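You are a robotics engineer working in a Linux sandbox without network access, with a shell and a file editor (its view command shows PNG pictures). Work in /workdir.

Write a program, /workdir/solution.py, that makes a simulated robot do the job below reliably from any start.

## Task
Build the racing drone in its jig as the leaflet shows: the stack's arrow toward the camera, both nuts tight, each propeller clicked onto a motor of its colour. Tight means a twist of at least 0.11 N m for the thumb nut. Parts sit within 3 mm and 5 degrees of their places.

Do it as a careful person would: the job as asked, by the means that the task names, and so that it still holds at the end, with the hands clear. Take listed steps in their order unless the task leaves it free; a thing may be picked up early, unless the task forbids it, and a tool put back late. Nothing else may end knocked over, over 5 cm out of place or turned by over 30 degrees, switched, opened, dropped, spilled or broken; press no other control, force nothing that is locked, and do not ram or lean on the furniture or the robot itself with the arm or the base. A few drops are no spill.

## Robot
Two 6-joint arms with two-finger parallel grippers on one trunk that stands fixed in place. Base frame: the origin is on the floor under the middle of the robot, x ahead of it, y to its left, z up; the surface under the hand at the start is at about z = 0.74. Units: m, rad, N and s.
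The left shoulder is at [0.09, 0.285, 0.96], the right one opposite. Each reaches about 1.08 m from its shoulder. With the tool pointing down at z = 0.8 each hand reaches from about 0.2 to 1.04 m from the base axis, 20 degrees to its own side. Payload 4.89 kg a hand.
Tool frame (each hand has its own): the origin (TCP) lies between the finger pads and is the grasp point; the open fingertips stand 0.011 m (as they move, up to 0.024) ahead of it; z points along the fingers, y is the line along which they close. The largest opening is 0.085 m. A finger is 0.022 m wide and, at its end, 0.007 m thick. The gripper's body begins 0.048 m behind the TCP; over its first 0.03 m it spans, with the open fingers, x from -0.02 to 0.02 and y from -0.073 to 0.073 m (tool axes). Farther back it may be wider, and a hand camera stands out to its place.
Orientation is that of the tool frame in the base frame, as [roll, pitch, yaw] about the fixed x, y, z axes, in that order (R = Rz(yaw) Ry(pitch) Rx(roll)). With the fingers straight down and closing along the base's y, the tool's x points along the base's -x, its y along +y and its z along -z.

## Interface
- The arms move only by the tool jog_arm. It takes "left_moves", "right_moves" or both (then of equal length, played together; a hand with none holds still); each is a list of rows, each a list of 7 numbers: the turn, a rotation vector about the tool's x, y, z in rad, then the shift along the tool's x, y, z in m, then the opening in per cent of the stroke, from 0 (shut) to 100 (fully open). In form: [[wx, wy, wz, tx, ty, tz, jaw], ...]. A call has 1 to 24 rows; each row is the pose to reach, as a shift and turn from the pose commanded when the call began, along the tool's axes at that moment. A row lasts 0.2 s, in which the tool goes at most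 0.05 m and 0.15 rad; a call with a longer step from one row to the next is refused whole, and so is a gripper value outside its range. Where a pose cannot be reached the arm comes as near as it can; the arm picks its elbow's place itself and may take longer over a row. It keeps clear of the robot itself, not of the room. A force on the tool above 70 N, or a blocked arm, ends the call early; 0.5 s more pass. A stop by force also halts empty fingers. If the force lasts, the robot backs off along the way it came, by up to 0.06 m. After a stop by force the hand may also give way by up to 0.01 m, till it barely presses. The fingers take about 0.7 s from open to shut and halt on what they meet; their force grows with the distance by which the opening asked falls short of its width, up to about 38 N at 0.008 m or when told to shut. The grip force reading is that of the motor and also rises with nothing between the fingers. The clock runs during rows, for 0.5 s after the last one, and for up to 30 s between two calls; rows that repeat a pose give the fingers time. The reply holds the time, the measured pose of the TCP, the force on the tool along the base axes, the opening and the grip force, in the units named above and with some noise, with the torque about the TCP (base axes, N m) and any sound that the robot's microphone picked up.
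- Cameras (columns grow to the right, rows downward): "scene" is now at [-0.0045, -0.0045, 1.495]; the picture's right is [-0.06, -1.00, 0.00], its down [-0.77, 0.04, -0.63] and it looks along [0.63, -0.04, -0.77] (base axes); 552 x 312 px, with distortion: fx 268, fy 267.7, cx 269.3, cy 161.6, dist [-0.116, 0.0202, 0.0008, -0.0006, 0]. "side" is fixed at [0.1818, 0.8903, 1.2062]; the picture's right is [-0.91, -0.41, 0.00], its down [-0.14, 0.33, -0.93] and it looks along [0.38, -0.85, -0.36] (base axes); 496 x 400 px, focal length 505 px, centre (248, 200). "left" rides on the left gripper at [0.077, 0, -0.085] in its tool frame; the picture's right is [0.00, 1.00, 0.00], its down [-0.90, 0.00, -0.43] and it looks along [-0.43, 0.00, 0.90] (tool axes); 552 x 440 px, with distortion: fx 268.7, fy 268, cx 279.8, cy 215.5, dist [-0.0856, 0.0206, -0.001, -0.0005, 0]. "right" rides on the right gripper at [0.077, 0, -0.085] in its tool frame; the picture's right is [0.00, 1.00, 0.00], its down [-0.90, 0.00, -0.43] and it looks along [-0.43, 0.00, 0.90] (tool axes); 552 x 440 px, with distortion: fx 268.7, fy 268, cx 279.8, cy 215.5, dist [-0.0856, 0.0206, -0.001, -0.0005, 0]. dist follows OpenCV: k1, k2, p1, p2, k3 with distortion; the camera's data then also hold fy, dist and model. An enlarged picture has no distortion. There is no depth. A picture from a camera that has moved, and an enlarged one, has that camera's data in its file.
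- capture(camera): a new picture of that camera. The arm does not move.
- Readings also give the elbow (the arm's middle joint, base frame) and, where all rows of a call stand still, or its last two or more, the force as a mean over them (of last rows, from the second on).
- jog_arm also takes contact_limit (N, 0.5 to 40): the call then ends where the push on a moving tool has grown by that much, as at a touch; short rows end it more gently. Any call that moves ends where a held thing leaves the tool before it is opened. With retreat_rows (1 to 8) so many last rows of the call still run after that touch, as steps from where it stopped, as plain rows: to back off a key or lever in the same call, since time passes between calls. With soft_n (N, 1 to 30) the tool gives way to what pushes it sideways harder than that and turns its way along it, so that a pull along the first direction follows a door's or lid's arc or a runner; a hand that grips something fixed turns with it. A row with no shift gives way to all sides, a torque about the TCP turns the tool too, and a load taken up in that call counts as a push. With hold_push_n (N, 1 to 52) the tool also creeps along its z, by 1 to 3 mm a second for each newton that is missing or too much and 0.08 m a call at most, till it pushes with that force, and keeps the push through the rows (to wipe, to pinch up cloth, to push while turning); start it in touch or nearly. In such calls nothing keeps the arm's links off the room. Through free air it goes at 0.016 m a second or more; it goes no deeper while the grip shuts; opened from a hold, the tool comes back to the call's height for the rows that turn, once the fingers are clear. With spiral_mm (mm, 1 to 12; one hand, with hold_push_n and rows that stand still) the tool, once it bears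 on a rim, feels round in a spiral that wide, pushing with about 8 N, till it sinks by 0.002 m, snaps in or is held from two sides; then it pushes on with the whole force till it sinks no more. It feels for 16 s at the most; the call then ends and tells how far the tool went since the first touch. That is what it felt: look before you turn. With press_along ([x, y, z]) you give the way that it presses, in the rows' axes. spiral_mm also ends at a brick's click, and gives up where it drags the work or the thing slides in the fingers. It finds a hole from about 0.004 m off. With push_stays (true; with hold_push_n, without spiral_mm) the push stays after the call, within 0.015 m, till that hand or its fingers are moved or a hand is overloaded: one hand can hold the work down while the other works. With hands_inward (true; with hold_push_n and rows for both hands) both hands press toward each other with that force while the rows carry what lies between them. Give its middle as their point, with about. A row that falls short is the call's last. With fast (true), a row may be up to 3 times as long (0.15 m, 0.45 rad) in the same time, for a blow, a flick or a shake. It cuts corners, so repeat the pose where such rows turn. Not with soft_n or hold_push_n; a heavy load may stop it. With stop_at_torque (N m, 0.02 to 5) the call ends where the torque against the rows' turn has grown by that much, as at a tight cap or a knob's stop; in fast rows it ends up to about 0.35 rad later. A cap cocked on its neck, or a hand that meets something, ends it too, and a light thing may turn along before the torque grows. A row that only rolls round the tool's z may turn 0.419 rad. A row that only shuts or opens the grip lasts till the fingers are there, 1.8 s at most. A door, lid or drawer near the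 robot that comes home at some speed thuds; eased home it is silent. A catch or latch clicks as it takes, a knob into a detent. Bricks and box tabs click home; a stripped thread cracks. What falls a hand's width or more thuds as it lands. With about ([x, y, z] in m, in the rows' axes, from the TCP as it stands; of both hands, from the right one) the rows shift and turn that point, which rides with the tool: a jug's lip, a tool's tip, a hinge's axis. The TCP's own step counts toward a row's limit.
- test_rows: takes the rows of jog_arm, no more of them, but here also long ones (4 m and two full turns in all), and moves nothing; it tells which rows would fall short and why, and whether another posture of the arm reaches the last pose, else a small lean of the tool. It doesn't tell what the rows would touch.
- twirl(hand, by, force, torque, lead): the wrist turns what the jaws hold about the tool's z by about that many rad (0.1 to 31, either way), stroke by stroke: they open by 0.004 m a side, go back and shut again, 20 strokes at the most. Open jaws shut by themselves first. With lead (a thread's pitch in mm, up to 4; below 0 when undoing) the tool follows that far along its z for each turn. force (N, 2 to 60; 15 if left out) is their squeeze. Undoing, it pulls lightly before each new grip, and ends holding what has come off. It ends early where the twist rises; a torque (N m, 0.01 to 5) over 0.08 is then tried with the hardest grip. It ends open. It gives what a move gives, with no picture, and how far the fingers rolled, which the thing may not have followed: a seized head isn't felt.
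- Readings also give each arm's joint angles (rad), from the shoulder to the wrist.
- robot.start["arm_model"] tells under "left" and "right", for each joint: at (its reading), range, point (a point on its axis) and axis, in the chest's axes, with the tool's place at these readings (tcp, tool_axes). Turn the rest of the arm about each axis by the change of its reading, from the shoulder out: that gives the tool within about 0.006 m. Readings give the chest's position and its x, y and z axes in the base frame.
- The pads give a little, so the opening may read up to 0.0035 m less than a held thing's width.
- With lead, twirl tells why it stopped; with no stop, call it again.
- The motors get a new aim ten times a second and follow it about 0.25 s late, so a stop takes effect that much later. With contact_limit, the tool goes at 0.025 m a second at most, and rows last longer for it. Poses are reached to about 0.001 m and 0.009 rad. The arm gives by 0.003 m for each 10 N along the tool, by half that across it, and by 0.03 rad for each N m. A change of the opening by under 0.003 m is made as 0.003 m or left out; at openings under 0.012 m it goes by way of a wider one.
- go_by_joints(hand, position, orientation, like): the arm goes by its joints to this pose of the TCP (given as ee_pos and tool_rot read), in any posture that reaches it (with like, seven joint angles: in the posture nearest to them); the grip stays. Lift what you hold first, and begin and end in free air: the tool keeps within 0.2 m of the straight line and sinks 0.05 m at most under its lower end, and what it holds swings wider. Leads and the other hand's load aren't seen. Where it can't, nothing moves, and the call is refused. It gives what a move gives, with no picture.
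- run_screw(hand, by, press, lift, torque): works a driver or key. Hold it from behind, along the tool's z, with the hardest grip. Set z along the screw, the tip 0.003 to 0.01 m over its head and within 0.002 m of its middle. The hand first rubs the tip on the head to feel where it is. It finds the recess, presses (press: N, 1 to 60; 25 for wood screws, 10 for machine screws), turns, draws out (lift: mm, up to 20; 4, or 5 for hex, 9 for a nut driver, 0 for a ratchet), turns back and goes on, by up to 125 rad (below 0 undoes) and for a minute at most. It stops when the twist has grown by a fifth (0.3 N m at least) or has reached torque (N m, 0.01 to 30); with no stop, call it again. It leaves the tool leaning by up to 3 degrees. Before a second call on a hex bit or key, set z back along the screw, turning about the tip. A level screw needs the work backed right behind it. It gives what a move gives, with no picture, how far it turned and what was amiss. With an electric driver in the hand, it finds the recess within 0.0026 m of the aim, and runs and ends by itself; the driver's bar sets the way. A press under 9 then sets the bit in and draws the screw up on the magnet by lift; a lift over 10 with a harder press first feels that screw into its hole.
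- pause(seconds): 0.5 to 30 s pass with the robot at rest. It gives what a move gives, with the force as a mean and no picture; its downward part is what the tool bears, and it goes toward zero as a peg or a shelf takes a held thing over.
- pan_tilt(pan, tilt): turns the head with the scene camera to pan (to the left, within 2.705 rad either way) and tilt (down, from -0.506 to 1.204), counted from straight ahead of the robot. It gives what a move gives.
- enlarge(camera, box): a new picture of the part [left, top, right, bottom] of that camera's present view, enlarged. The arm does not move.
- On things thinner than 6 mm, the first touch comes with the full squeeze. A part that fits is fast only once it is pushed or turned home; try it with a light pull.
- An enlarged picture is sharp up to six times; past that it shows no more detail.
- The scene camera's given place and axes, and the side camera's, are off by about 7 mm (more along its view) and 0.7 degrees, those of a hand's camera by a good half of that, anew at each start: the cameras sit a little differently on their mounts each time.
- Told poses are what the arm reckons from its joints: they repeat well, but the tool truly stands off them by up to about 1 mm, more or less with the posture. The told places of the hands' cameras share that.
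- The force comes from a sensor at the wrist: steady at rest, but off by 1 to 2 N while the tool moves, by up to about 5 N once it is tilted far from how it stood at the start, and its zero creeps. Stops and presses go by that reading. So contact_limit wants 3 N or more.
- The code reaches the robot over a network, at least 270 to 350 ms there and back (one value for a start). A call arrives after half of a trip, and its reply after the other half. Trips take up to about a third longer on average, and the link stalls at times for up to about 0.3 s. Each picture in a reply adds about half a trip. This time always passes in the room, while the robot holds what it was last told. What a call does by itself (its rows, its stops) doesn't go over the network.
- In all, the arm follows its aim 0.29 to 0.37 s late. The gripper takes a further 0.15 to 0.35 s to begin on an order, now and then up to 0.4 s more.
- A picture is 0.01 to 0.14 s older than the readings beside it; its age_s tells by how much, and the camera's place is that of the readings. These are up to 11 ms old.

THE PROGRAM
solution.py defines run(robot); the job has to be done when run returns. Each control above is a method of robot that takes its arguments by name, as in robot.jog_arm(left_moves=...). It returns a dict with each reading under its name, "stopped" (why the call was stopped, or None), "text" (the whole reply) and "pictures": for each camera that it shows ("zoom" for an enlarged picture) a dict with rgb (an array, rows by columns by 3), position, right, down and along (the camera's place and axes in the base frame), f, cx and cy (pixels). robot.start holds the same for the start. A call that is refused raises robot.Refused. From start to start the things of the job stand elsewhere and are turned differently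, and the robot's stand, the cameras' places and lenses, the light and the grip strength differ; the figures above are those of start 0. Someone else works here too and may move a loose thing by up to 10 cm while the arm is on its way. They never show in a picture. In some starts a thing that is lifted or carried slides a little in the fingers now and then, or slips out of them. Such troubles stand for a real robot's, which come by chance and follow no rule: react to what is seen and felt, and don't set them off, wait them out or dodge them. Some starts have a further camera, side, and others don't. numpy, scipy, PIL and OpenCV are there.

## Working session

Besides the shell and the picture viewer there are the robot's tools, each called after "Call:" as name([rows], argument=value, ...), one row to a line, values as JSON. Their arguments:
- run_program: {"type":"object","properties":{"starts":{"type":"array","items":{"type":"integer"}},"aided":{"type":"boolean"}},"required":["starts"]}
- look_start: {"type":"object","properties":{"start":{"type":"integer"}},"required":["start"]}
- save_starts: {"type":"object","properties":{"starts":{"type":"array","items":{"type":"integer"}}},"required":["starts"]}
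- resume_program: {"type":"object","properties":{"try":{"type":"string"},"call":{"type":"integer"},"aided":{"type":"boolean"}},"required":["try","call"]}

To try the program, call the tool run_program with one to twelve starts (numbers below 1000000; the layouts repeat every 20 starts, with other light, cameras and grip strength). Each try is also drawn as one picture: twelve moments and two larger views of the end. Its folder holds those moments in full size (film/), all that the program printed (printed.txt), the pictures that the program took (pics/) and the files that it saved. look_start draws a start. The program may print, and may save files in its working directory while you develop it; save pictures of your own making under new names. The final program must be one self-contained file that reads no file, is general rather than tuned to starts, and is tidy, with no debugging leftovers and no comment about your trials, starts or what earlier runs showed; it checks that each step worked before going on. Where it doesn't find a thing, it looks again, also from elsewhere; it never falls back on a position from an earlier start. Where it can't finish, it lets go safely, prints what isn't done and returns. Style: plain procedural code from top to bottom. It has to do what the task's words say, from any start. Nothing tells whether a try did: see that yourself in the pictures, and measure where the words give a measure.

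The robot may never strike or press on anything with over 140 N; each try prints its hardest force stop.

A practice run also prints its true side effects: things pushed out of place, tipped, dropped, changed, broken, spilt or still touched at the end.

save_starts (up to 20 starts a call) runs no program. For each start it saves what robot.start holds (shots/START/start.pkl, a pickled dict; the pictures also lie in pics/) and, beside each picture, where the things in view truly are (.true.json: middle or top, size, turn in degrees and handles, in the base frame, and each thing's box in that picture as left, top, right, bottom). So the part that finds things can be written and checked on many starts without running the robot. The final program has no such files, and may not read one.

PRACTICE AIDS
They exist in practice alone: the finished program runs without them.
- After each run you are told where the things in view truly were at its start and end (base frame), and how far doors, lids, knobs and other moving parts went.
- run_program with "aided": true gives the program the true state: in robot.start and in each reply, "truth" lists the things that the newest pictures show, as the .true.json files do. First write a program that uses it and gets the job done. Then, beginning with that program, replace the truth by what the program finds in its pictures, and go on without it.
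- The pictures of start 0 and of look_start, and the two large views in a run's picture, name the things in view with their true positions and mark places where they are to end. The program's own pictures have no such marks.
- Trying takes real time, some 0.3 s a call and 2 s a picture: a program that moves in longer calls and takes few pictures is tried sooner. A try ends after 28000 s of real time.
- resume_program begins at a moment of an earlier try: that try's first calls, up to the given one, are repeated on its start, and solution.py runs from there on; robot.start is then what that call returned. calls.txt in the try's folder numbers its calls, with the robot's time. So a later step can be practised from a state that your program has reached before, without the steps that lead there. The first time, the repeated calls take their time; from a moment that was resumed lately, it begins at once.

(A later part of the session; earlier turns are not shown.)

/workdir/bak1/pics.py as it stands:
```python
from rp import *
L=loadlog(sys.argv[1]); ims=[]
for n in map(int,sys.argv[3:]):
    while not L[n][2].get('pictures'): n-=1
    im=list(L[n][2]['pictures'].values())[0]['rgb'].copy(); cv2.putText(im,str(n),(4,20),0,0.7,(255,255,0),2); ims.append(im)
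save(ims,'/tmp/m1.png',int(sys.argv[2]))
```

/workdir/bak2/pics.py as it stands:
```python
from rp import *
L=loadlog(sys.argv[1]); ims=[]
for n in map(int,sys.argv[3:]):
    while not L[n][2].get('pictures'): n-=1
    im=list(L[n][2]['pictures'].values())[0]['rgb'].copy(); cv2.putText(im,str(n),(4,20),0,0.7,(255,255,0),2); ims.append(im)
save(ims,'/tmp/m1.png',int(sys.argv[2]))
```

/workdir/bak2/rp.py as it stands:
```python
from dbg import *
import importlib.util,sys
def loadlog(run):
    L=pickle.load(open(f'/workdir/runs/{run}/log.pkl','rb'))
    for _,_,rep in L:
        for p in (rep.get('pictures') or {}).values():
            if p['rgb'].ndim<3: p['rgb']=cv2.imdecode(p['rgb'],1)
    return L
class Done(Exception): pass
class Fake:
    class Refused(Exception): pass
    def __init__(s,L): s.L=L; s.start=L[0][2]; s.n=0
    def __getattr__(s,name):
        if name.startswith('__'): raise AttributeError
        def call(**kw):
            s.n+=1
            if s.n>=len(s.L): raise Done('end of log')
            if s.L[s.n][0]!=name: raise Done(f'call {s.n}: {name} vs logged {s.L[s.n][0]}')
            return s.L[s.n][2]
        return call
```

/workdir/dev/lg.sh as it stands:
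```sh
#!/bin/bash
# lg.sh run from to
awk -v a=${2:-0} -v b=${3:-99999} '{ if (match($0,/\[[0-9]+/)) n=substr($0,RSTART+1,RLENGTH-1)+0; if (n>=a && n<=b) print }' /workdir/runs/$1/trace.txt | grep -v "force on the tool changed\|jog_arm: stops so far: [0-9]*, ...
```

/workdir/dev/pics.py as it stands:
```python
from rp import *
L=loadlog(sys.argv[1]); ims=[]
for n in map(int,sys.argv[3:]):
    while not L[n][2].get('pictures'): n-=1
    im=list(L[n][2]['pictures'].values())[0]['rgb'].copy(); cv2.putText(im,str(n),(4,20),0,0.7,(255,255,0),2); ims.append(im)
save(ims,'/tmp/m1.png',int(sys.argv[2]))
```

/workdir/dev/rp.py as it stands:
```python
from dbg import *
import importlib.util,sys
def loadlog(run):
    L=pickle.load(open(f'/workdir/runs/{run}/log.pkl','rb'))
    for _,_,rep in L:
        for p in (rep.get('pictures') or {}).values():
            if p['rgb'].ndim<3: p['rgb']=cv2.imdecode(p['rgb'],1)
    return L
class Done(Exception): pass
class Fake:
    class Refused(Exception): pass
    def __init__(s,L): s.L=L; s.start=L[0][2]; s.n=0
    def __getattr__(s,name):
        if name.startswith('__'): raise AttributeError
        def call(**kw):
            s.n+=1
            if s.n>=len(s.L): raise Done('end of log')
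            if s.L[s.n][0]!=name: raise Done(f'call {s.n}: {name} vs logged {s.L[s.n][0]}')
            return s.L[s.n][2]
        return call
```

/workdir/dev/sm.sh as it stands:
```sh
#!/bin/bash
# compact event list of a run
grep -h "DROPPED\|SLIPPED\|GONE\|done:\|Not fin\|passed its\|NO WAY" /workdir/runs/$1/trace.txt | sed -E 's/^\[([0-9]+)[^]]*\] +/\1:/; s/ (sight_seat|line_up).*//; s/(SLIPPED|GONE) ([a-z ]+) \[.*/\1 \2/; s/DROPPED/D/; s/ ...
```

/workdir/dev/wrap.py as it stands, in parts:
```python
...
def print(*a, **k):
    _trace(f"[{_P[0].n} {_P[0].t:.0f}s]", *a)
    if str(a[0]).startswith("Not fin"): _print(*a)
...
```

View /tmp/m2.png

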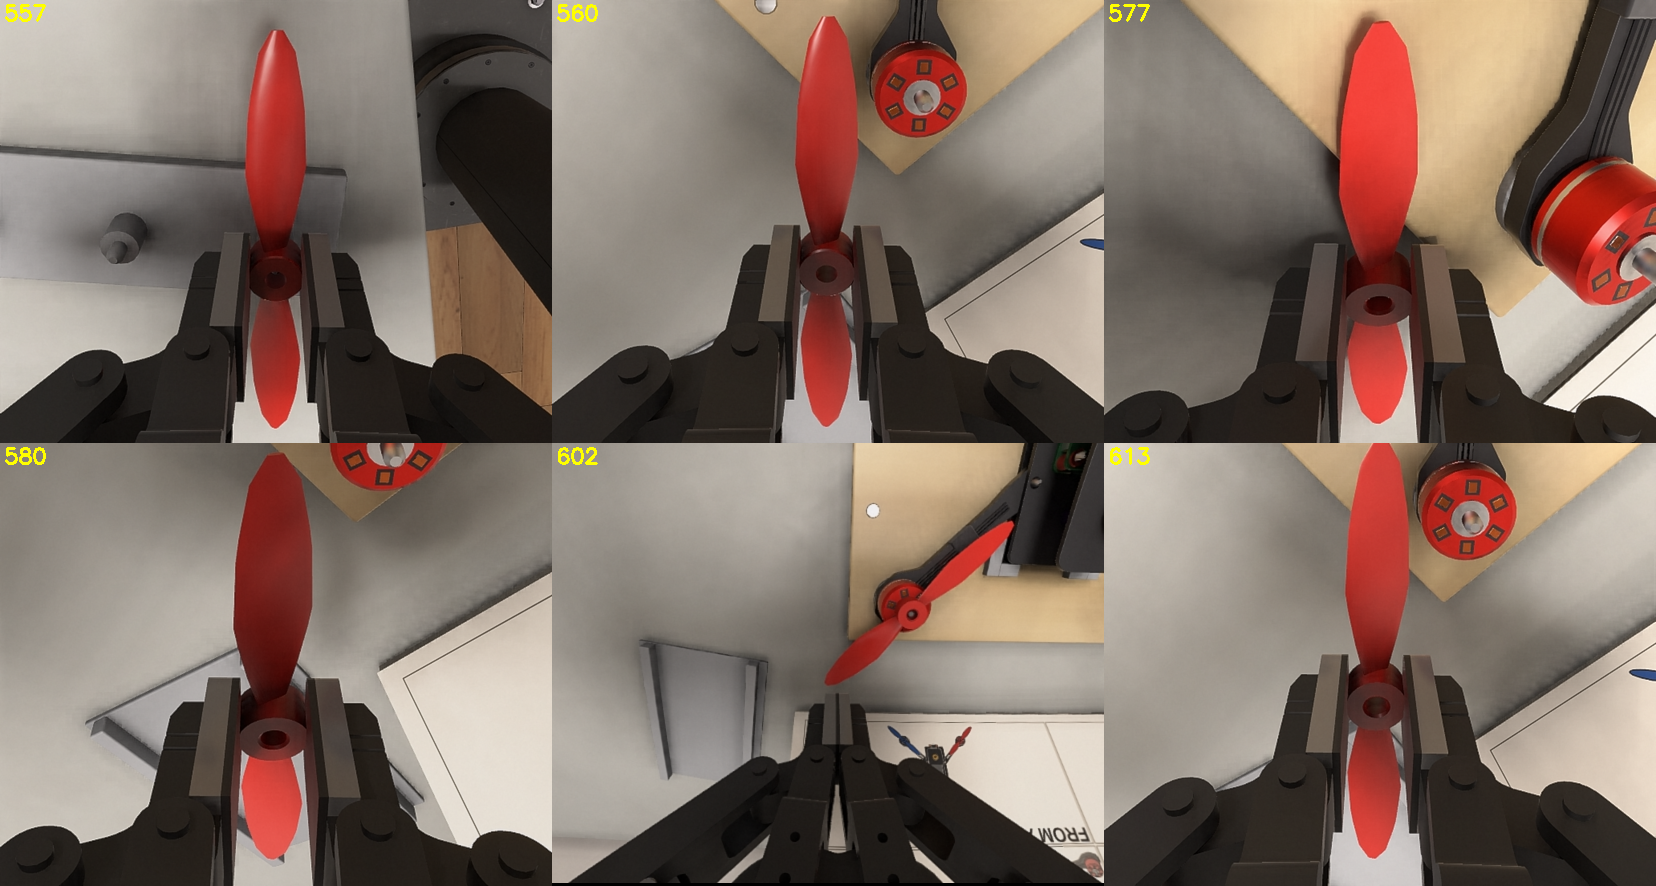

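View /tmp/m1.png

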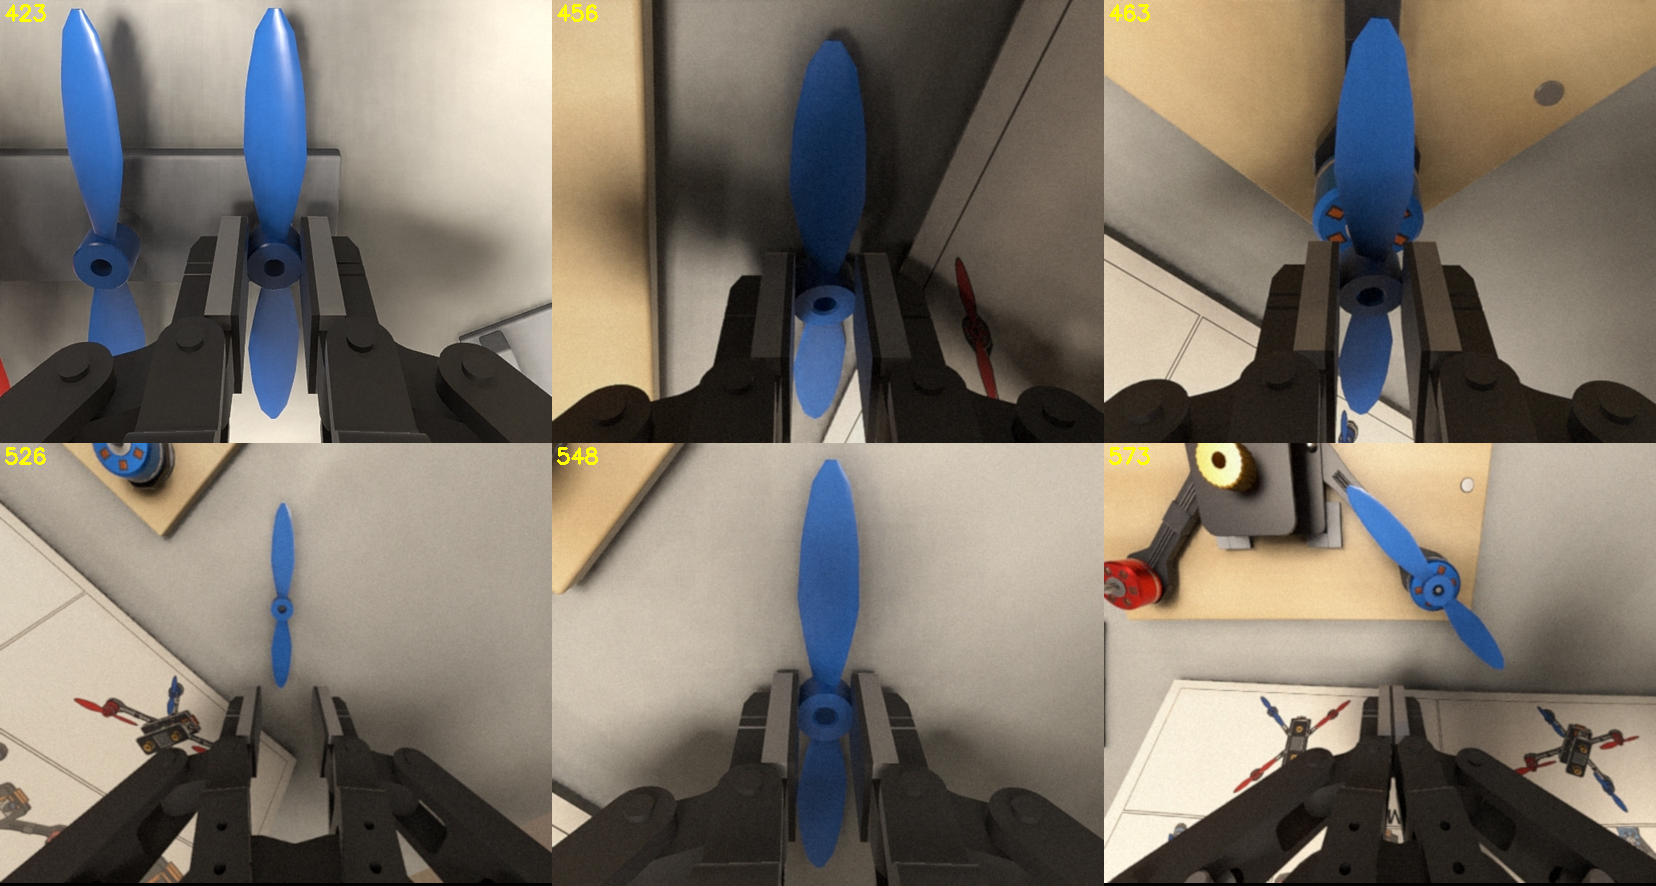

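```bash
cd /workdir/runs; grep "SLIPPED\|GONE" 0*/trace.txt | sed 's/  */ /g' | cut -c1-130; cd ../dev; for s in 0 16 17 11 32; do echo $s; ./sm.sh 014_start$s; done; ./lg.sh 014_start11 378 470 170 | grep -v "wiggled\|miss \|anchor"; ./lg.sh 014_start32 615 680 170
```

```text
009_start13/trace.txt:[95 222s] SLIPPED blue arm [ 0.4358 -0.0085 0.8035] 0.0
009_start13/trace.txt:[287 597s] SLIPPED top plate [ 0.4423 -0.1481 0.8306] 0.0118
009_start13/trace.txt:[393 808s] GONE top plate [ 0.5089 -0.5348 0.7793] 0.0319
009_start2/trace.txt:[163 352s] SLIPPED mid plate [ 0.579 -0.1396 0.8051] 0.039
009_start2/trace.txt:[351 1018s] SLIPPED blue propeller [ 0.5321 -0.22 0.8365] 0.0
009_start5/trace.txt:[324 939s] SLIPPED blue propeller [ 0.4336 -0.1715 0.8345] 0.0
012_start15/trace.txt:[134 260s] GONE top plate [ 0.5052 -0.4062 0.7686] 0.0
012_start3/trace.txt:[154 302s] SLIPPED top plate [ 0.579 -0.5022 0.7639] 0.0
012_start6/trace.txt:[108 287s] SLIPPED blue arm [0.493 0.1512 0.8193] 0.0
013_start12/trace.txt:[205 416s] SLIPPED top plate [ 0.5378 -0.1353 0.8355] 0.0152
013_start4/trace.txt:[102 207s] SLIPPED red arm [0.4752 0.1275 0.8029] 0.0
013_start5/trace.txt:[41 117s] SLIPPED blue arm [0.4398 0.1339 0.8075] 0.0
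013_start5/trace.txt:[165 359s] SLIPPED red arm [0.3948 0.1435 0.8026] 0.0
013_start7/trace.txt:[177 334s] SLIPPED stack [0.5544 0.0516 0.8213] 0.0
014_start14/trace.txt:[304 675s] SLIPPED top plate [ 0.5367 -0.1352 0.8359] 0.0324
014_start17/trace.txt:[360 745s] SLIPPED blue propeller [ 0.4353 -0.1123 0.8052] 0.0
014_start19/trace.txt:[533 1124s] SLIPPED blue propeller [0.5496 0.1472 0.8226] 0.0
0
49:+blue arm 73:+red arm 97:+blue arm 125:+red arm 139:D mid 174:+mid 186:D stack 216:+stack 230:D camera 237:+camera 252:D top 283:+top 295:D nut 397:+nut 409:D nut 480:+nut 510:+blue prop 534:+red prop 561:+red prop 586:+blue prop 
16
58:+blue arm 82:+red arm 109:+blue arm 120:D red arm 173:+red arm 187:D mid 222:+mid 257:+stack 286:+camera 298:D top 334:+top 346:D nut 379:+nut 403:+nut 428:+blue prop 453:+red prop 478:+red prop 501:+blue prop 
17
52:+blue arm 74:+red arm 99:+blue arm 126:+red arm 140:D mid 173:+mid 196:+stack 220:+camera 233:D top 278:+top 307:+nut 319:D nut 350:+nut 360:SLIPPED blue prop 393:+blue prop 404:D red prop 436:+red prop 462:+red prop 492:+blue prop 
11
38:D blue arm 46:+blue arm 70:+red arm 84:D blue arm 91:+blue arm 132:+red arm 146:D mid 178:+mid 190:D stack 233:+stack 256:+camera 268:D top 298:+top 309:D nut 342:+nut 368:+nut 380:D blue prop 577:END 
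32
35:D blue arm 113:+blue arm 144:+red arm 155:D blue arm 274:+blue arm 298:+red arm 314:D mid 347:+mid 362:D stack 404:+stack 423:D camera 456:+camera 467:D top 507:+top 534:+nut 558:+nut 584:+blue prop 609:+red prop 620:D red prop 
[380 866s] DROPPED blue propeller sight_seat [0.1265 0.0701 0.0683]
[382 872s] RESYNC [-5.6 -5. 7.6 2.8 0.5 -0.1] [-0.1 0.1 -0.3]
[388 881s] locate blue propeller [0.91, 0.93, 0.94, 0.94] [-0.5833 0.0513 0.3414 0.7053 0.0115 0.7469]
[393 890s] locate blue propeller [0.78, 0.79, 0.84, 0.91] [-0.5557 0.0522 0.3423 0.7051 0.0118 0.7478]
[394 890s] take blue propeller left cost 13.8 gap 0.0035 [ 0. -0. 0. -0. 0. 0.026] [0.7042 0.0254 0.7685]
[396 899s] touched 13.5 [ 0.7 -1. -0.5]
[399 909s] RESYNC [ 6.6 2. -1.6 -0.1 0.4 2.6] [-0.2 0. -0.7]
[404 913s] locate blue propeller [0.79, 0.8, 0.86, 0.94] [-0.5998 0.0516 0.3338 0.705 0.011 0.7479]
[405 921s] RESYNC [-6.6 -2. -1.6 1. -0.4 2.6] [-0.1 0.5 -0.2]
[410 928s] locate blue propeller [0.75, 0.88, 0.92, 0.93] [-0.5742 0.0542 0.3428 0.7051 0.0114 0.7483]
[411 928s] take blue propeller left cost 15.7 gap 0.0035 [ 0. -0. 0. -0. 0. 0.026] [0.7043 0.0255 0.7686]
[413 938s] touched 13.7 [ 0.9 -1. 0. ]
[421 953s] locate blue propeller [0.83, 0.86, 0.86, 0.93] [-0.5655 0.0581 0.3331 0.7048 0.0113 0.7474]
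[427 969s] locate blue propeller [0.65, 0.85, 0.85, 0.93] [-0.6002 0.0544 0.344 0.705 0.0114 0.7478]
[428 969s] take blue propeller left cost 19.2 gap 0.002 [ 0. -0. 0. 0.032 0. 0.026] [0.7339 0.0356 0.7639]
[430 980s] touched 6.4 [ 0.7 -0.5 0.2]
[438 995s] locate blue propeller [0.77, 0.78, 0.85, 0.92] [-0.5947 0.0627 0.3337 0.7048 0.0112 0.7478]
[444 1009s] locate blue propeller [0.79, 0.86, 0.9, 0.9] [-0.5782 0.0561 0.3429 0.7052 0.0115 0.7479]
[445 1009s] take blue propeller left cost 21.0 gap 0.002 [ 0. -0. 0. 0.032 0. 0.026] [0.7344 0.0352 0.764 ]
[447 1019s] touched 6.3 [ 0.7 -1.1 0.6]
[454 1035s] RESYNC [ 1.6 5. -1.6 1.4 1.7 1.5] [-0.2 0.4 0. ]
[455 1035s] locate blue propeller [0.84, 0.92, 0.92, 0.92] [-0.5348 0.0537 0.3304 0.7048 0.0115 0.7474]
[460 1044s] locate blue propeller [0.85, 0.89, 0.93, 0.93] [-0.5829 0.0518 0.3339 0.705 0.0112 0.7479]
[461 1044s] take blue propeller right cost 21.8 gap 0.005 [ 0. -0. 0. -0.032 0. 0.026] [0.6739 0.016 0.773 ]
[463 1054s] touched 10.7 [-1. 1.1 0. ]
[470 1064s] locate blue propeller [0.78, 0.92, 0.92, 0.92] [-0.6089 0.0589 0.3351 0.7047 0.0112 0.7487]
[617 1647s] in hand [0.61, 0.71, 0.72] 0.71 [ 1.4 -14.2 5.8 0.4 -0.1 0.6] open 0.0149
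[620 1654s] DROPPED red propeller sight_seat [ 0.0105 -0.1802 0.0494]
[627 1663s] locate red propeller [0.92, 0.92, 0.92, 0.95] [ 0.4013 0.6058 2.1368 0.4497 -0.2809 0.7436]
[632 1671s] locate red propeller [0.96, 0.96, 0.96, 0.96] [ 0.401 0.6105 2.135 0.4495 -0.2808 0.7445]
[633 1671s] take red propeller right cost 8.3 gap 0.002 [ 0.41 -0. 3.115 0.006 -0. 0.028] [ 0.4592 -0.268 0.7677]
[635 1681s] touched 2.2 [0. 1.1 1.1]
[642 1691s] locate red propeller [0.95, 0.95, 0.95, 0.95] [ 0.3999 0.6094 2.1355 0.4497 -0.2808 0.7435]
[647 1700s] locate red propeller [0.71, 0.73, 0.75, 0.95] [ 0.3818 0.5827 2.1406 0.4499 -0.2809 0.7433]
[648 1700s] take red propeller right cost 10.9 gap 0.002 [-0.41 0. 3.115 -0.006 0. 0.028] [ 0.4663 -0.2786 0.7661]
[650 1710s] touched 5.6 [1.2 1.1 1.6]
[657 1720s] locate red propeller [0.93, 0.93, 0.93, 0.95] [ 0.394 0.5976 2.1378 0.4498 -0.2808 0.7438]
[662 1728s] locate red propeller [0.95, 0.95, 0.95, 0.96] [ 0.3955 0.6077 2.1345 0.4497 -0.2807 0.7437]
[663 1728s] take red propeller right cost 11.3 gap 0.002 [ 0.41 -0. 3.115 0.006 -0. 0.028] [ 0.4593 -0.2679 0.7669]
[665 1738s] touched 3.4 [1.5 1.4 0.9]
[672 1748s] locate red propeller [0.92, 0.92, 0.92, 0.93] [ 0.415 0.6215 2.1358 0.4492 -0.2809 0.745 ]
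[677 1757s] locate red propeller [0.96, 0.96, 0.96, 0.96] [-0.5153 0.3362 -0.9006 0.4496 -0.2808 0.7444]
[678 1757s] take red propeller right cost 12.1 gap 0.002 [0. 0.262 0. 0.006 0. 0.028] [ 0.4665 -0.2781 0.7668]
[680 1767s] touched 4.2 [1.2 1. 2.2]
```

```bash
cd /workdir/dev; python3 pics.py 014_start11 3 386 388 393; cp /tmp/m1.png /tmp/m2.png;  python3 pics.py 014_start32 3 625 627 632 730 751 762; python3 -c "
import cv2,numpy as np
a=cv2.imread('/tmp/m2.png');b=cv2.imread('/tmp/m1.png');cv2.imwrite('/tmp/m1.png',np.vstack([a,b]))"; ./lg.sh 014_start32 680 770 170
```

```text
[680 1767s] touched 4.2 [1.2 1. 2.2]
[687 1777s] locate red propeller [0.93, 0.93, 0.93, 0.95] [-0.5047 0.3301 -0.9021 0.4497 -0.2809 0.7435]
[692 1786s] locate red propeller [0.93, 0.96, 0.97, 0.97] [ 0.3982 0.5998 2.1374 0.4496 -0.2807 0.7442]
[693 1786s] take red propeller right cost 12.6 gap 0.002 [ 0. -0. 3.142 0.032 -0. 0.026] [ 0.4433 -0.2476 0.7679]
[695 1796s] touched 1.3 [1.5 0.5 0.7]
[697 1800s] missed 0.0012
[704 1809s] locate red propeller [0.4, 0.41, 0.41, 0.42] [ 0.0269 0.2564 1.7395 0.5513 -0.1949 0.783 ]
[708 1819s] locate red propeller [0.19, 0.21, 0.22, 0.26] [ 0.1732 -0.1224 0.9432 0.5223 -0.2186 0.7716]
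[712 1830s] locate red propeller [0.24, 0.25, 0.25, 0.26] [ 0.3368 -0.1683 1.725 0.5802 -0.3256 0.7403]
[716 1840s] locate red propeller [0.23, 0.23, 0.23, 0.24] [ 0.0484 -0.2462 1.6217 0.5473 -0.326 0.755 ]
[722 1854s] locate red propeller [0.27, 0.28, 0.29, 0.29] [-0.177 -0.1356 0.3375 0.6494 -0.3166 0.7267]
[726 1866s] locate red propeller [0.26, 0.26, 0.27, 0.27] [-0.0503 0.3326 -1.3965 0.6532 -0.3822 0.7483]
[732 1881s] locate red propeller [0.49, 0.5, 0.52, 0.53] [ 0.4809 0.2001 -0.7488 0.4342 -0.0335 0.7705]
[736 1902s] locate red propeller [0.73, 0.73, 0.77, 0.8] [-0.1061 -0.7422 2.1777 0.3854 0.0101 0.7654]
[739 1923s] RESYNC [ 0.6 2. 3.7 1.1 -0.9 -3.1] [0.4 0. 0.1]
[742 1925s] locate red propeller [0.63, 0.67, 0.69, 0.69] [-0.6091 0.1563 2.1624 0.3923 0.0075 0.7647]
[748 1948s] locate red propeller [0.64, 0.67, 0.68, 0.76] [-0.0344 0.2389 2.3916 0.408 -0.0161 0.7479]
[751 1967s] track red propeller 0.65 0.54 [-0.0311 0.2409 2.4207 0.4107 -0.0218 0.7481]
[755 1971s] locate red propeller [0.67, 0.69, 0.7, 0.72] [-0.078 -0.2887 2.1729 0.396 0.0038 0.7442]
[758 1990s] track red propeller 0.7 0.69 [-0.0769 -0.2886 2.1657 0.3956 0.0043 0.7442]
[762 1994s] locate red propeller [0.59, 0.62, 0.63, 0.66] [-0.3409 -0.2596 -0.9399 0.3919 0.0064 0.7542]
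Traceback (most recent call last):
 File "solution.py", line 1799, in run
```

View /tmp/m1.png

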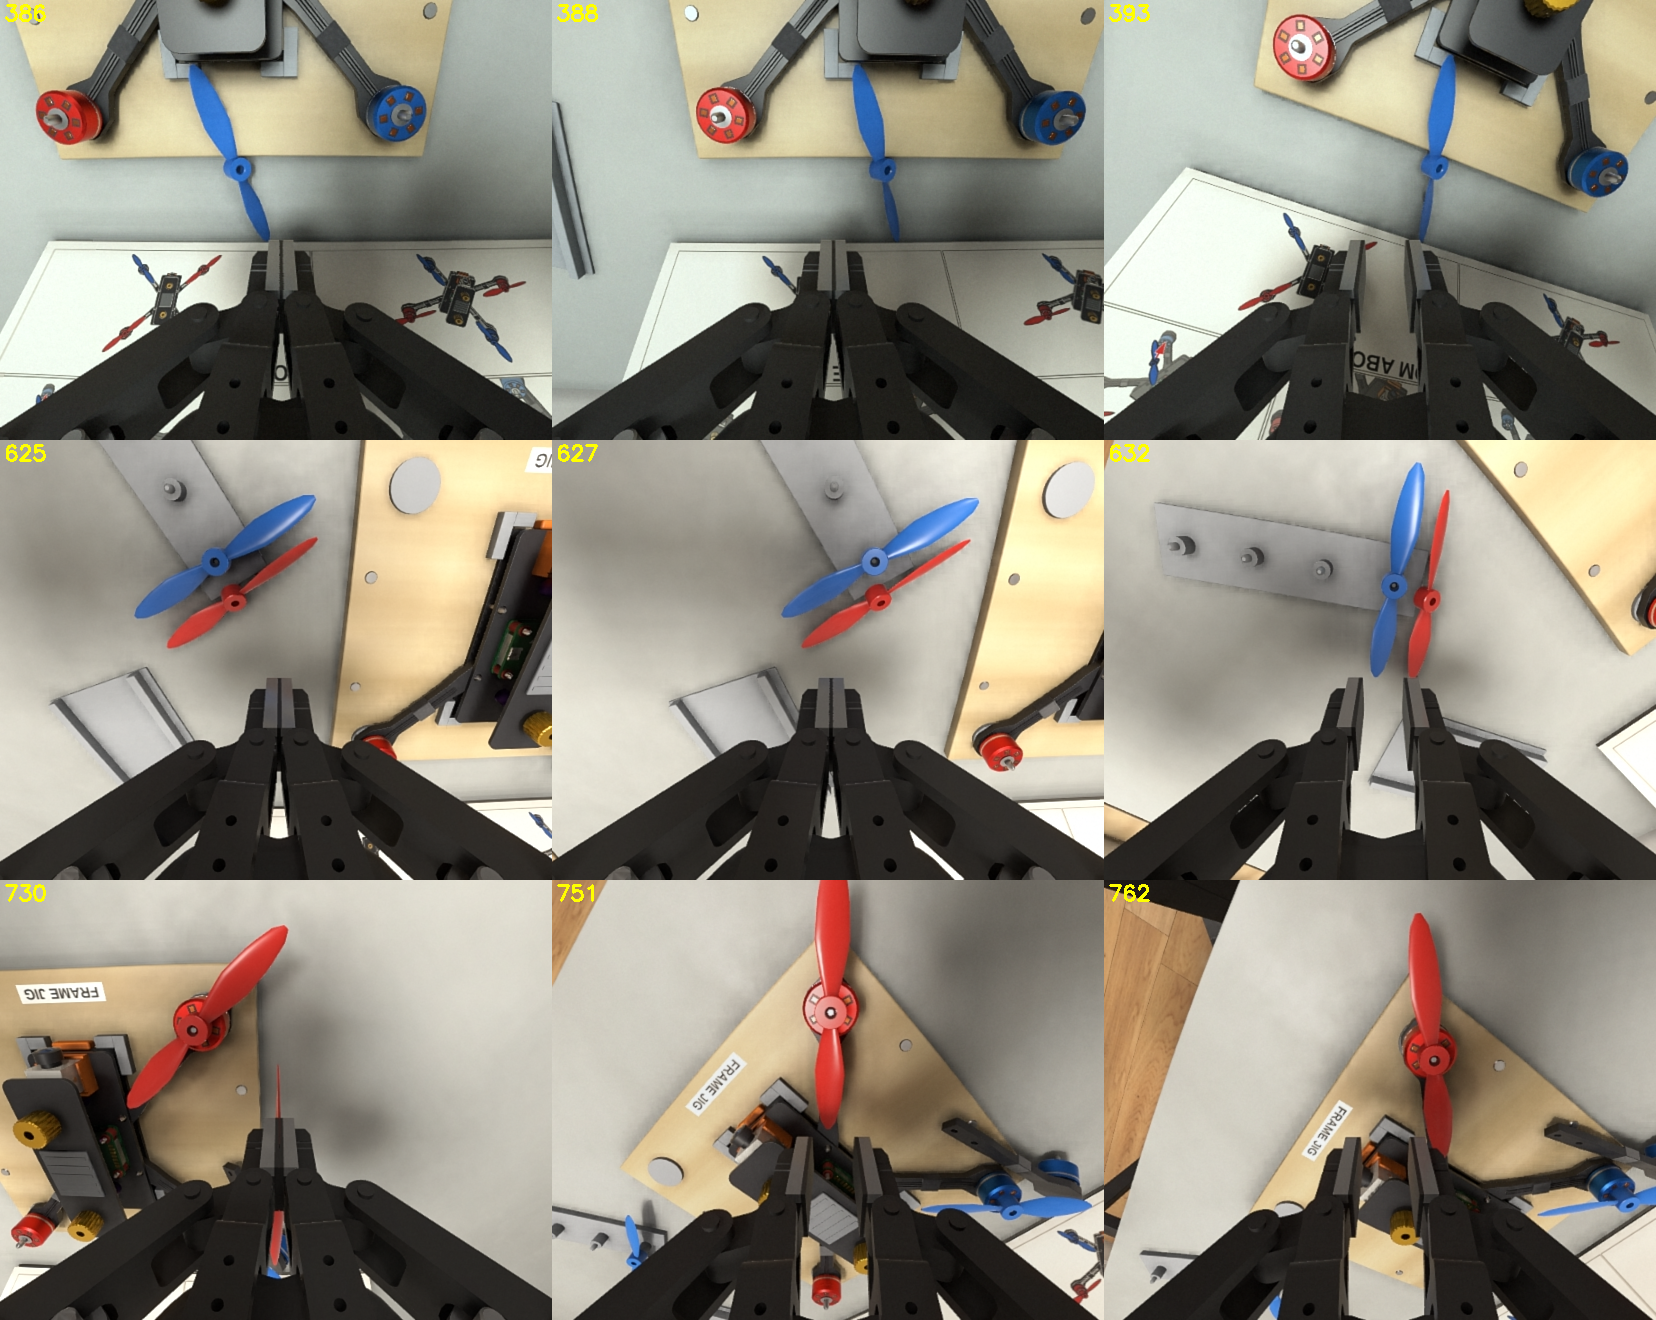

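```bash
cd /workdir/dev; cat t9.py; python3 -c "
from rp import *
L=loadlog('014_start21'); s=L[0][2]
import pprint; pprint.pprint(s['arm_model'],width=200,compact=True)
print([k for k in s])
"; cat x_reach.py; cat ed.py
```

```text
# kinematic smoke test of the whole job with perfect vision
from data import *
import numpy as np, sys, time, subprocess, inspect as insp
import build as B
B.build(['geo','parts','vision','motion','setup','seek','pick','job'],False,'/tmp/sol_final.py')
G={}; exec(open('/tmp/sol_final.py').read(),G); globals().update({k:v for k,v in G.items() if not k.startswith('__')})
np.set_printoptions(precision=3,suppress=True,linewidth=170)
KIND={'red motor arm':'red arm','blue motor arm':'blue arm','flight stack':'stack','flight camera':'camera','thumb nut':'nut','red racing propeller':'red propeller','blue racing propeller':'blue propeller','mid plate':'mid plate','top plate':'top plate'}
class R:
    class Refused(Exception): pass
    def reply(s,text='',stopped=None):
        d={'stopped':stopped,'text':text}
        for n in ('left','right'):
            d[n+'_ee_pos']=s.P[n][:3,3]; d[n+'_tool_rot']=Rotation.from_matrix(s.P[n][:3,:3]).as_euler('xyz'); d[n+'_opening']=s.O[n]; d[n+'_ft_force']=[0,0,0]
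        return d
    def twirl(s,hand,**k): return s.reply('','rose to the torque asked for')
    def jog_arm(s,**k):
        n='left' if 'left_moves' in k else 'right'; rows=k[n+'_moves']; P0=s.P[n]; last=P0; h=s.w['hands'][n]
        st=[f.function for f in insp.stack()[1:7]]
        s.t+=0.2*len(rows)+0.9; s.calls+=1
        for r in rows:
            T=P0@twist(r[:6]); d=untwist(inv(last)@T); assert np.linalg.norm(d[:3])<=0.15 and np.linalg.norm(d[3:])<=0.05,(st,d); last=T
            if 'travel' in st:
                c=clearance(apply(T,moving_points(h)),obstacles(s.w)+[floor_at(0.74)])
                if c<s.worst[0]: s.worst=(c,st[st.index('travel')+1],h['held'] and h['held']['kind'])
            assert abs(wrist_angle(h,T))<3.1,st
        s.P[n]=last
        if not h['held']: s.O[n]=rows[-1][6]/100*STROKE
        if 'take' in st and rows[-1][6]==0: s.O[n]=[f for f in insp.stack() if f.function=='take'][0].frame.f_locals['plan']['width']-0.001
        if 'press' in st and 'contact_limit' in k: return s.reply('','touch')
        return {**s.reply(),'heard':'snap' if 'press' in st and 'hold_push_n' in k else None}
    def test_rows(s,**k):
        n='left' if 'left_moves' in k else 'right'; rows=k[n+'_moves']; h=s.w['hands'][n]; T=s.P[n]@twist(rows[-1][:6]); assert len(rows)<=24
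        bad=crowding(h,T)>0.05 or 0.24-np.linalg.norm(apply(T,(0,0,-0.27))[:2]-h['base'][:2]-(0.06,0))>0.022 or (h['side']*T[1,3]<-0.22 and T[0,3]<0.36)
        return {n+' hand would fall short':f'row {len(rows)} (x)'} if bad else {}
def mk(s):
    r=R(); r.start=start(s); r.t=0; r.calls=0; r.worst=(1,)
    world = {"hands": {name: new_hand(r, name) for name in ("left", "right")},'parts':[],'stands':[],'bumps':0}
    r.w=world; r.P={n:h['pose'] for n,h in world['hands'].items()}; r.O={n:0.085 for n in r.P}
    find_bench(world,r)
    J=world['jig']; x=round((J[0,3]+0.005-0.027)/0.05)*0.05+0.027; y=round((J[1,3]-0.015)/0.05)*0.05+0.015
    if s==4: x=0.527
    world['leaflet']=shift(x-J[0,3],y-J[1,3])@world['leaflet']; world['jig']=shift(x,y,0.752)
    world['parts']=[{"kind": "bottom plate", 'sort':'base',"model": BOTTOM, "T": world["jig"], "placed": True}]
    for t in things(s):
        if t['name'] not in KIND: continue
        k=KIND[t['name']]; yaw=np.radians(t['yaw']); z=t['foot_top_z'][0]
        if k=='mid plate': T=flat(*t['centre'][:2],t['centre'][2]-0.0145,yaw+np.pi/2)@shift(0.003)
        elif k=='top plate': T=flat(*t['centre'][:2],z,yaw+np.pi/2)
        elif k=='stack': T=flat(*t['centre'][:2],z,yaw+np.pi/2)
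        elif k=='camera': T=flat(*t['centre'][:2],z,yaw+np.pi/2)@shift(0.0047)
        elif 'arm' in k: T=flat(*t['centre'][:2],z,yaw)@shift(-0.0765)
        else: T=flat(*t['centre'][:2],z,yaw)
        world['parts'].append(new_part(k,T))
        if k in STAND_HEIGHTS: world['stands'].append(outline(world['parts'][-1],T))
        if k=='top plate': world['stands']+=[outline(world['parts'][-1],T@shift(y=-np.sign(T[0,1])*y)) for y in (0.045,0.085)]
    return r,world
G['look']=lambda world,hand,*a,**k:{'tool':hand['pose']}
G['track']=G['locate']=G['measure_anchors']=lambda *a,**k:True
G['measure']=lambda m,starts,*a,**k:(starts[0],1.0)
def _seek(w,p): p['sure']=True
G['seek']=_seek
G['print']=lambda *a:None
out=[]
_take=G['take']
def take2(w,h,p,plan):
    out.append(f"{p['kind'][:3]}:{h['name'][0]}{plan['cost']:.0f}"+(f"g{plan['gap']*1e3:.0f}" if plan['gap']<0.004 else '')+(f"L{np.degrees(tilt_of(plan['lie'])):.0f}" if 'lie' in plan else '')+(f"^{np.degrees(tilt_of(p['T']@plan['grasp']@DOWN)):.0f}" if tilt_of(p['T']@plan['grasp']@DOWN)>0.05 else '')+('S' if abs(plan['width']-0.011)<1e-4 else '')); return _take(w,h,p,plan)
G['take']=take2
_pa=G['put_aside']
def pa(w,h,*a):
    p=h['held']; _pa(w,h,*a); p['T']=shift(z=0.74-outline(p,p['T'])[:,2].min())@p['T']
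    p['T']=flat(*p['T'][:3,3],yaw_of(p['T'])) if tilt_of(p['T'])<0.3 else p['T']; out.append(f"aside{apply(inv(w['jig']),middle_of(p))[:2]}c{1e3*clearance(outline(p,p['T']),obstacles(w,p)):.0f}")
G['put_aside']=pa
if __name__=='__main__':
  fall=sys.argv[1]=='f'
  for s in map(int,sys.argv[2:]):
    r,world=mk(s); out.clear(); t0=time.time()
    if fall:
        rng=np.random.default_rng(s)
        for p in world['parts'][1:]:
            if p['lies'] and rng.random()<0.6:
                p['T']=p['T']@lies_of(p)[1+rng.integers(len(p['lies']))]; p['T']=shift(z=0.74-outline(p,p['T'])[:,2].min())@p['T']
    try: G['build'](world)
    except Unfinished as e: out.append(str(e))
    print(s,' '.join(out),'cpu',round(time.time()-t0),'sim',round(r.t),r.calls,'worst',round(r.worst[0]*1e3),r.worst[1:])
{'left': {'at': [-0.20996, 0.17157, 0.0, 1.60553, 1.77727, 1.5708, -0.20979],
          'axis': [[0.0, 0.0, -1.0], [-0.2083, 0.9781, 0.0], [0.0, 0.0, 0.0], [-0.2083, 0.9781, 0.0], [0.2083, -0.9781, 0.0], [0.9781, 0.2083, 0.0002], [-0.0002, 0.0, 1.0]],
          'point': [[0.06, 0.42, 0.0], [0.0888, 0.285, 0.0], [0.0888, 0.285, 0.0], [0.1324, 0.4283, 0.4188], [0.5077, 0.5082, 0.3385], [0.5341, 0.384, 0.3385], [0.632, 0.4048, 0.2385]],
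          'range': [[-2.96706, 2.96706], [-1.65806, 1.95477], [0.0, 0.0], [0.03491, 2.86234], [-1.15192, 4.76475], [-2.96706, 2.96706], [-3.05433, 3.05433]],
          'slides': [False, False, False, False, False, False, False],
          'tcp': [0.632, 0.4048, 0.0964],
          'tool_axes': [[-1.0, 0.0, -0.0002], [0.0, 1.0, 0.0], [0.0002, 0.0, -1.0]]},
 'right': {'at': [0.32515, 0.20071, 0.0, 1.65422, 1.85459, 1.57097, 0.32481],
           'axis': [[0.0, 0.0, 1.0], [-0.3194, 0.9476, 0.0], [0.0, 0.0, 0.0], [-0.3194, 0.9476, 0.0], [0.3194, -0.9476, 0.0], [-0.9476, -0.3194, 0.0003], [-0.0002, -0.0002, -1.0]],
           'point': [[0.06, -0.42, 0.0], [0.0159, -0.2892, 0.0], [0.0159, -0.2892, 0.0], [0.138, -0.3863, 0.4165], [0.4946, -0.2661, 0.3066], [0.454, -0.1458, 0.3066], [0.5488, -0.1139, 0.2066]],
           'range': [[-2.96706, 2.96706], [-1.65806, 1.95477], [0.0, 0.0], [0.03491, 2.86234], [-1.15192, 4.76475], [-2.96706, 2.96706], [-3.05433, 3.05433]],
           'slides': [False, False, False, False, False, False, False],
           'tcp': [0.5488, -0.1139, 0.0645],
           'tool_axes': [[-1.0, -0.0003, 0.0002], [-0.0003, 1.0, -0.0002], [-0.0002, -0.0002, -1.0]]}}
['stopped', 'text', 't', 'left_ee_pos', 'left_tool_rot', 'left_ft_force', 'left_moment', 'left_opening', 'left_gripper_force', 'left_joint angles', 'left_elbow', 'right_ee_pos', 'right_tool_rot', 'right_ft_force', 'right_moment', 'right_opening', 'right_gripper_force', 'right_joint angles', 'right_elbow', 'chest position', 'chest axes', 'head pan, tilt', 'pictures', 'arm_model']
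_P_=[(1, 'prop', 0.299, -0.222, 0.782, 1.885), (1, 'nut', 0.293, 0.304, 0.769, 0.0), (5, 'ght stack', 0.321, 0.164, 0.765, 0.0), (7, 'arm', 0.321, 0.207, 0.765, -1.833), (7, 'prop', 0.329, -0.295, 0.782, 1.518), (9, 'ht camera', 0.333, 0.142, 0.765, -0.698), (9, 'prop', 0.301, -0.277, 0.782, 1.693), (9, 'nut', 0.335, 0.213, 0.769, 0.0), (12, 'prop', 0.315, -0.354, 0.782, 2.182), (13, 'mid plate', 0.264, -0.16, 0.765, -1.047), (13, 'prop', 0.282, -0.418, 0.782, 1.257), (13, 'prop', 0.322, -0.434, 0.782, 1.222), (13, 'nut', 0.236, -0.297, 0.769, 0.0), (14, 'prop', 0.299, -0.275, 0.782, 1.361), (14, 'nut', 0.299, -0.381, 0.769, 0.0), (17, 'prop', 0.293, -0.189, 0.782, 1.728), (17, 'prop', 0.336, -0.185, 0.782, 1.693), (19, 'arm', 0.249, 0.257, 0.765, 1.257), (19, 'ht camera', 0.329, 0.218, 0.765, 1.047), (19, 'prop', 0.319, -0.299, 0.782, 2.269)]

def _run(robot):
    world = {"hands": {name: new_hand(robot, name) for name in ("left", "right")}, "parts": [], "stands": []}
    find_bench(world, robot)
    for h in world["hands"].values(): park(world, h)
    for s,k,x,y,z,yaw in _P_:
        o=[]
        for name, hand in world["hands"].items():
            t=name[0].upper()+':'
            for d in (range(0,360,30) if k=='nut' else (0,180)):
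                T=tool_pose(x,y,z,yaw+np.radians(d))
                if abs(wrist_angle(hand,T))>WRIST_RANGE: t+='w'; continue
                poses=through(hand,[at_height(T,0.84)])[::-3][::-1]+[at_height(T,0.81),T]
                rows = [[*map(float, untwist(inv(hand["aim"]) @ T)), 30.0] for T in poses]
                r = robot.test_rows(**{name + "_moves": rows})
                f=r.get(name+" hand would fall short")
                if not f: t+='+'
                else:
                    last=str(len(rows)) in str(f).split('(')[0].replace(',',' ').split()
                    t+='-' if last else '~'
            o.append(t)
        print(s,k,x,y,round(np.degrees(yaw)),*o)
    print(repr(r))
def sub(f,a,b,n=1):
    t=open(f).read(); assert t.count(a)>=1,(f,a); assert n==0 or t.count(a)==n,(f,a,t.count(a)); open(f,'w').write(t.replace(a,b))
def between(f,a,b,new):
    t=open(f).read(); i=t.index(a); j=t.index(b,i) if b else len(t); open(f,'w').write(t[:i]+new+t[j:])
```

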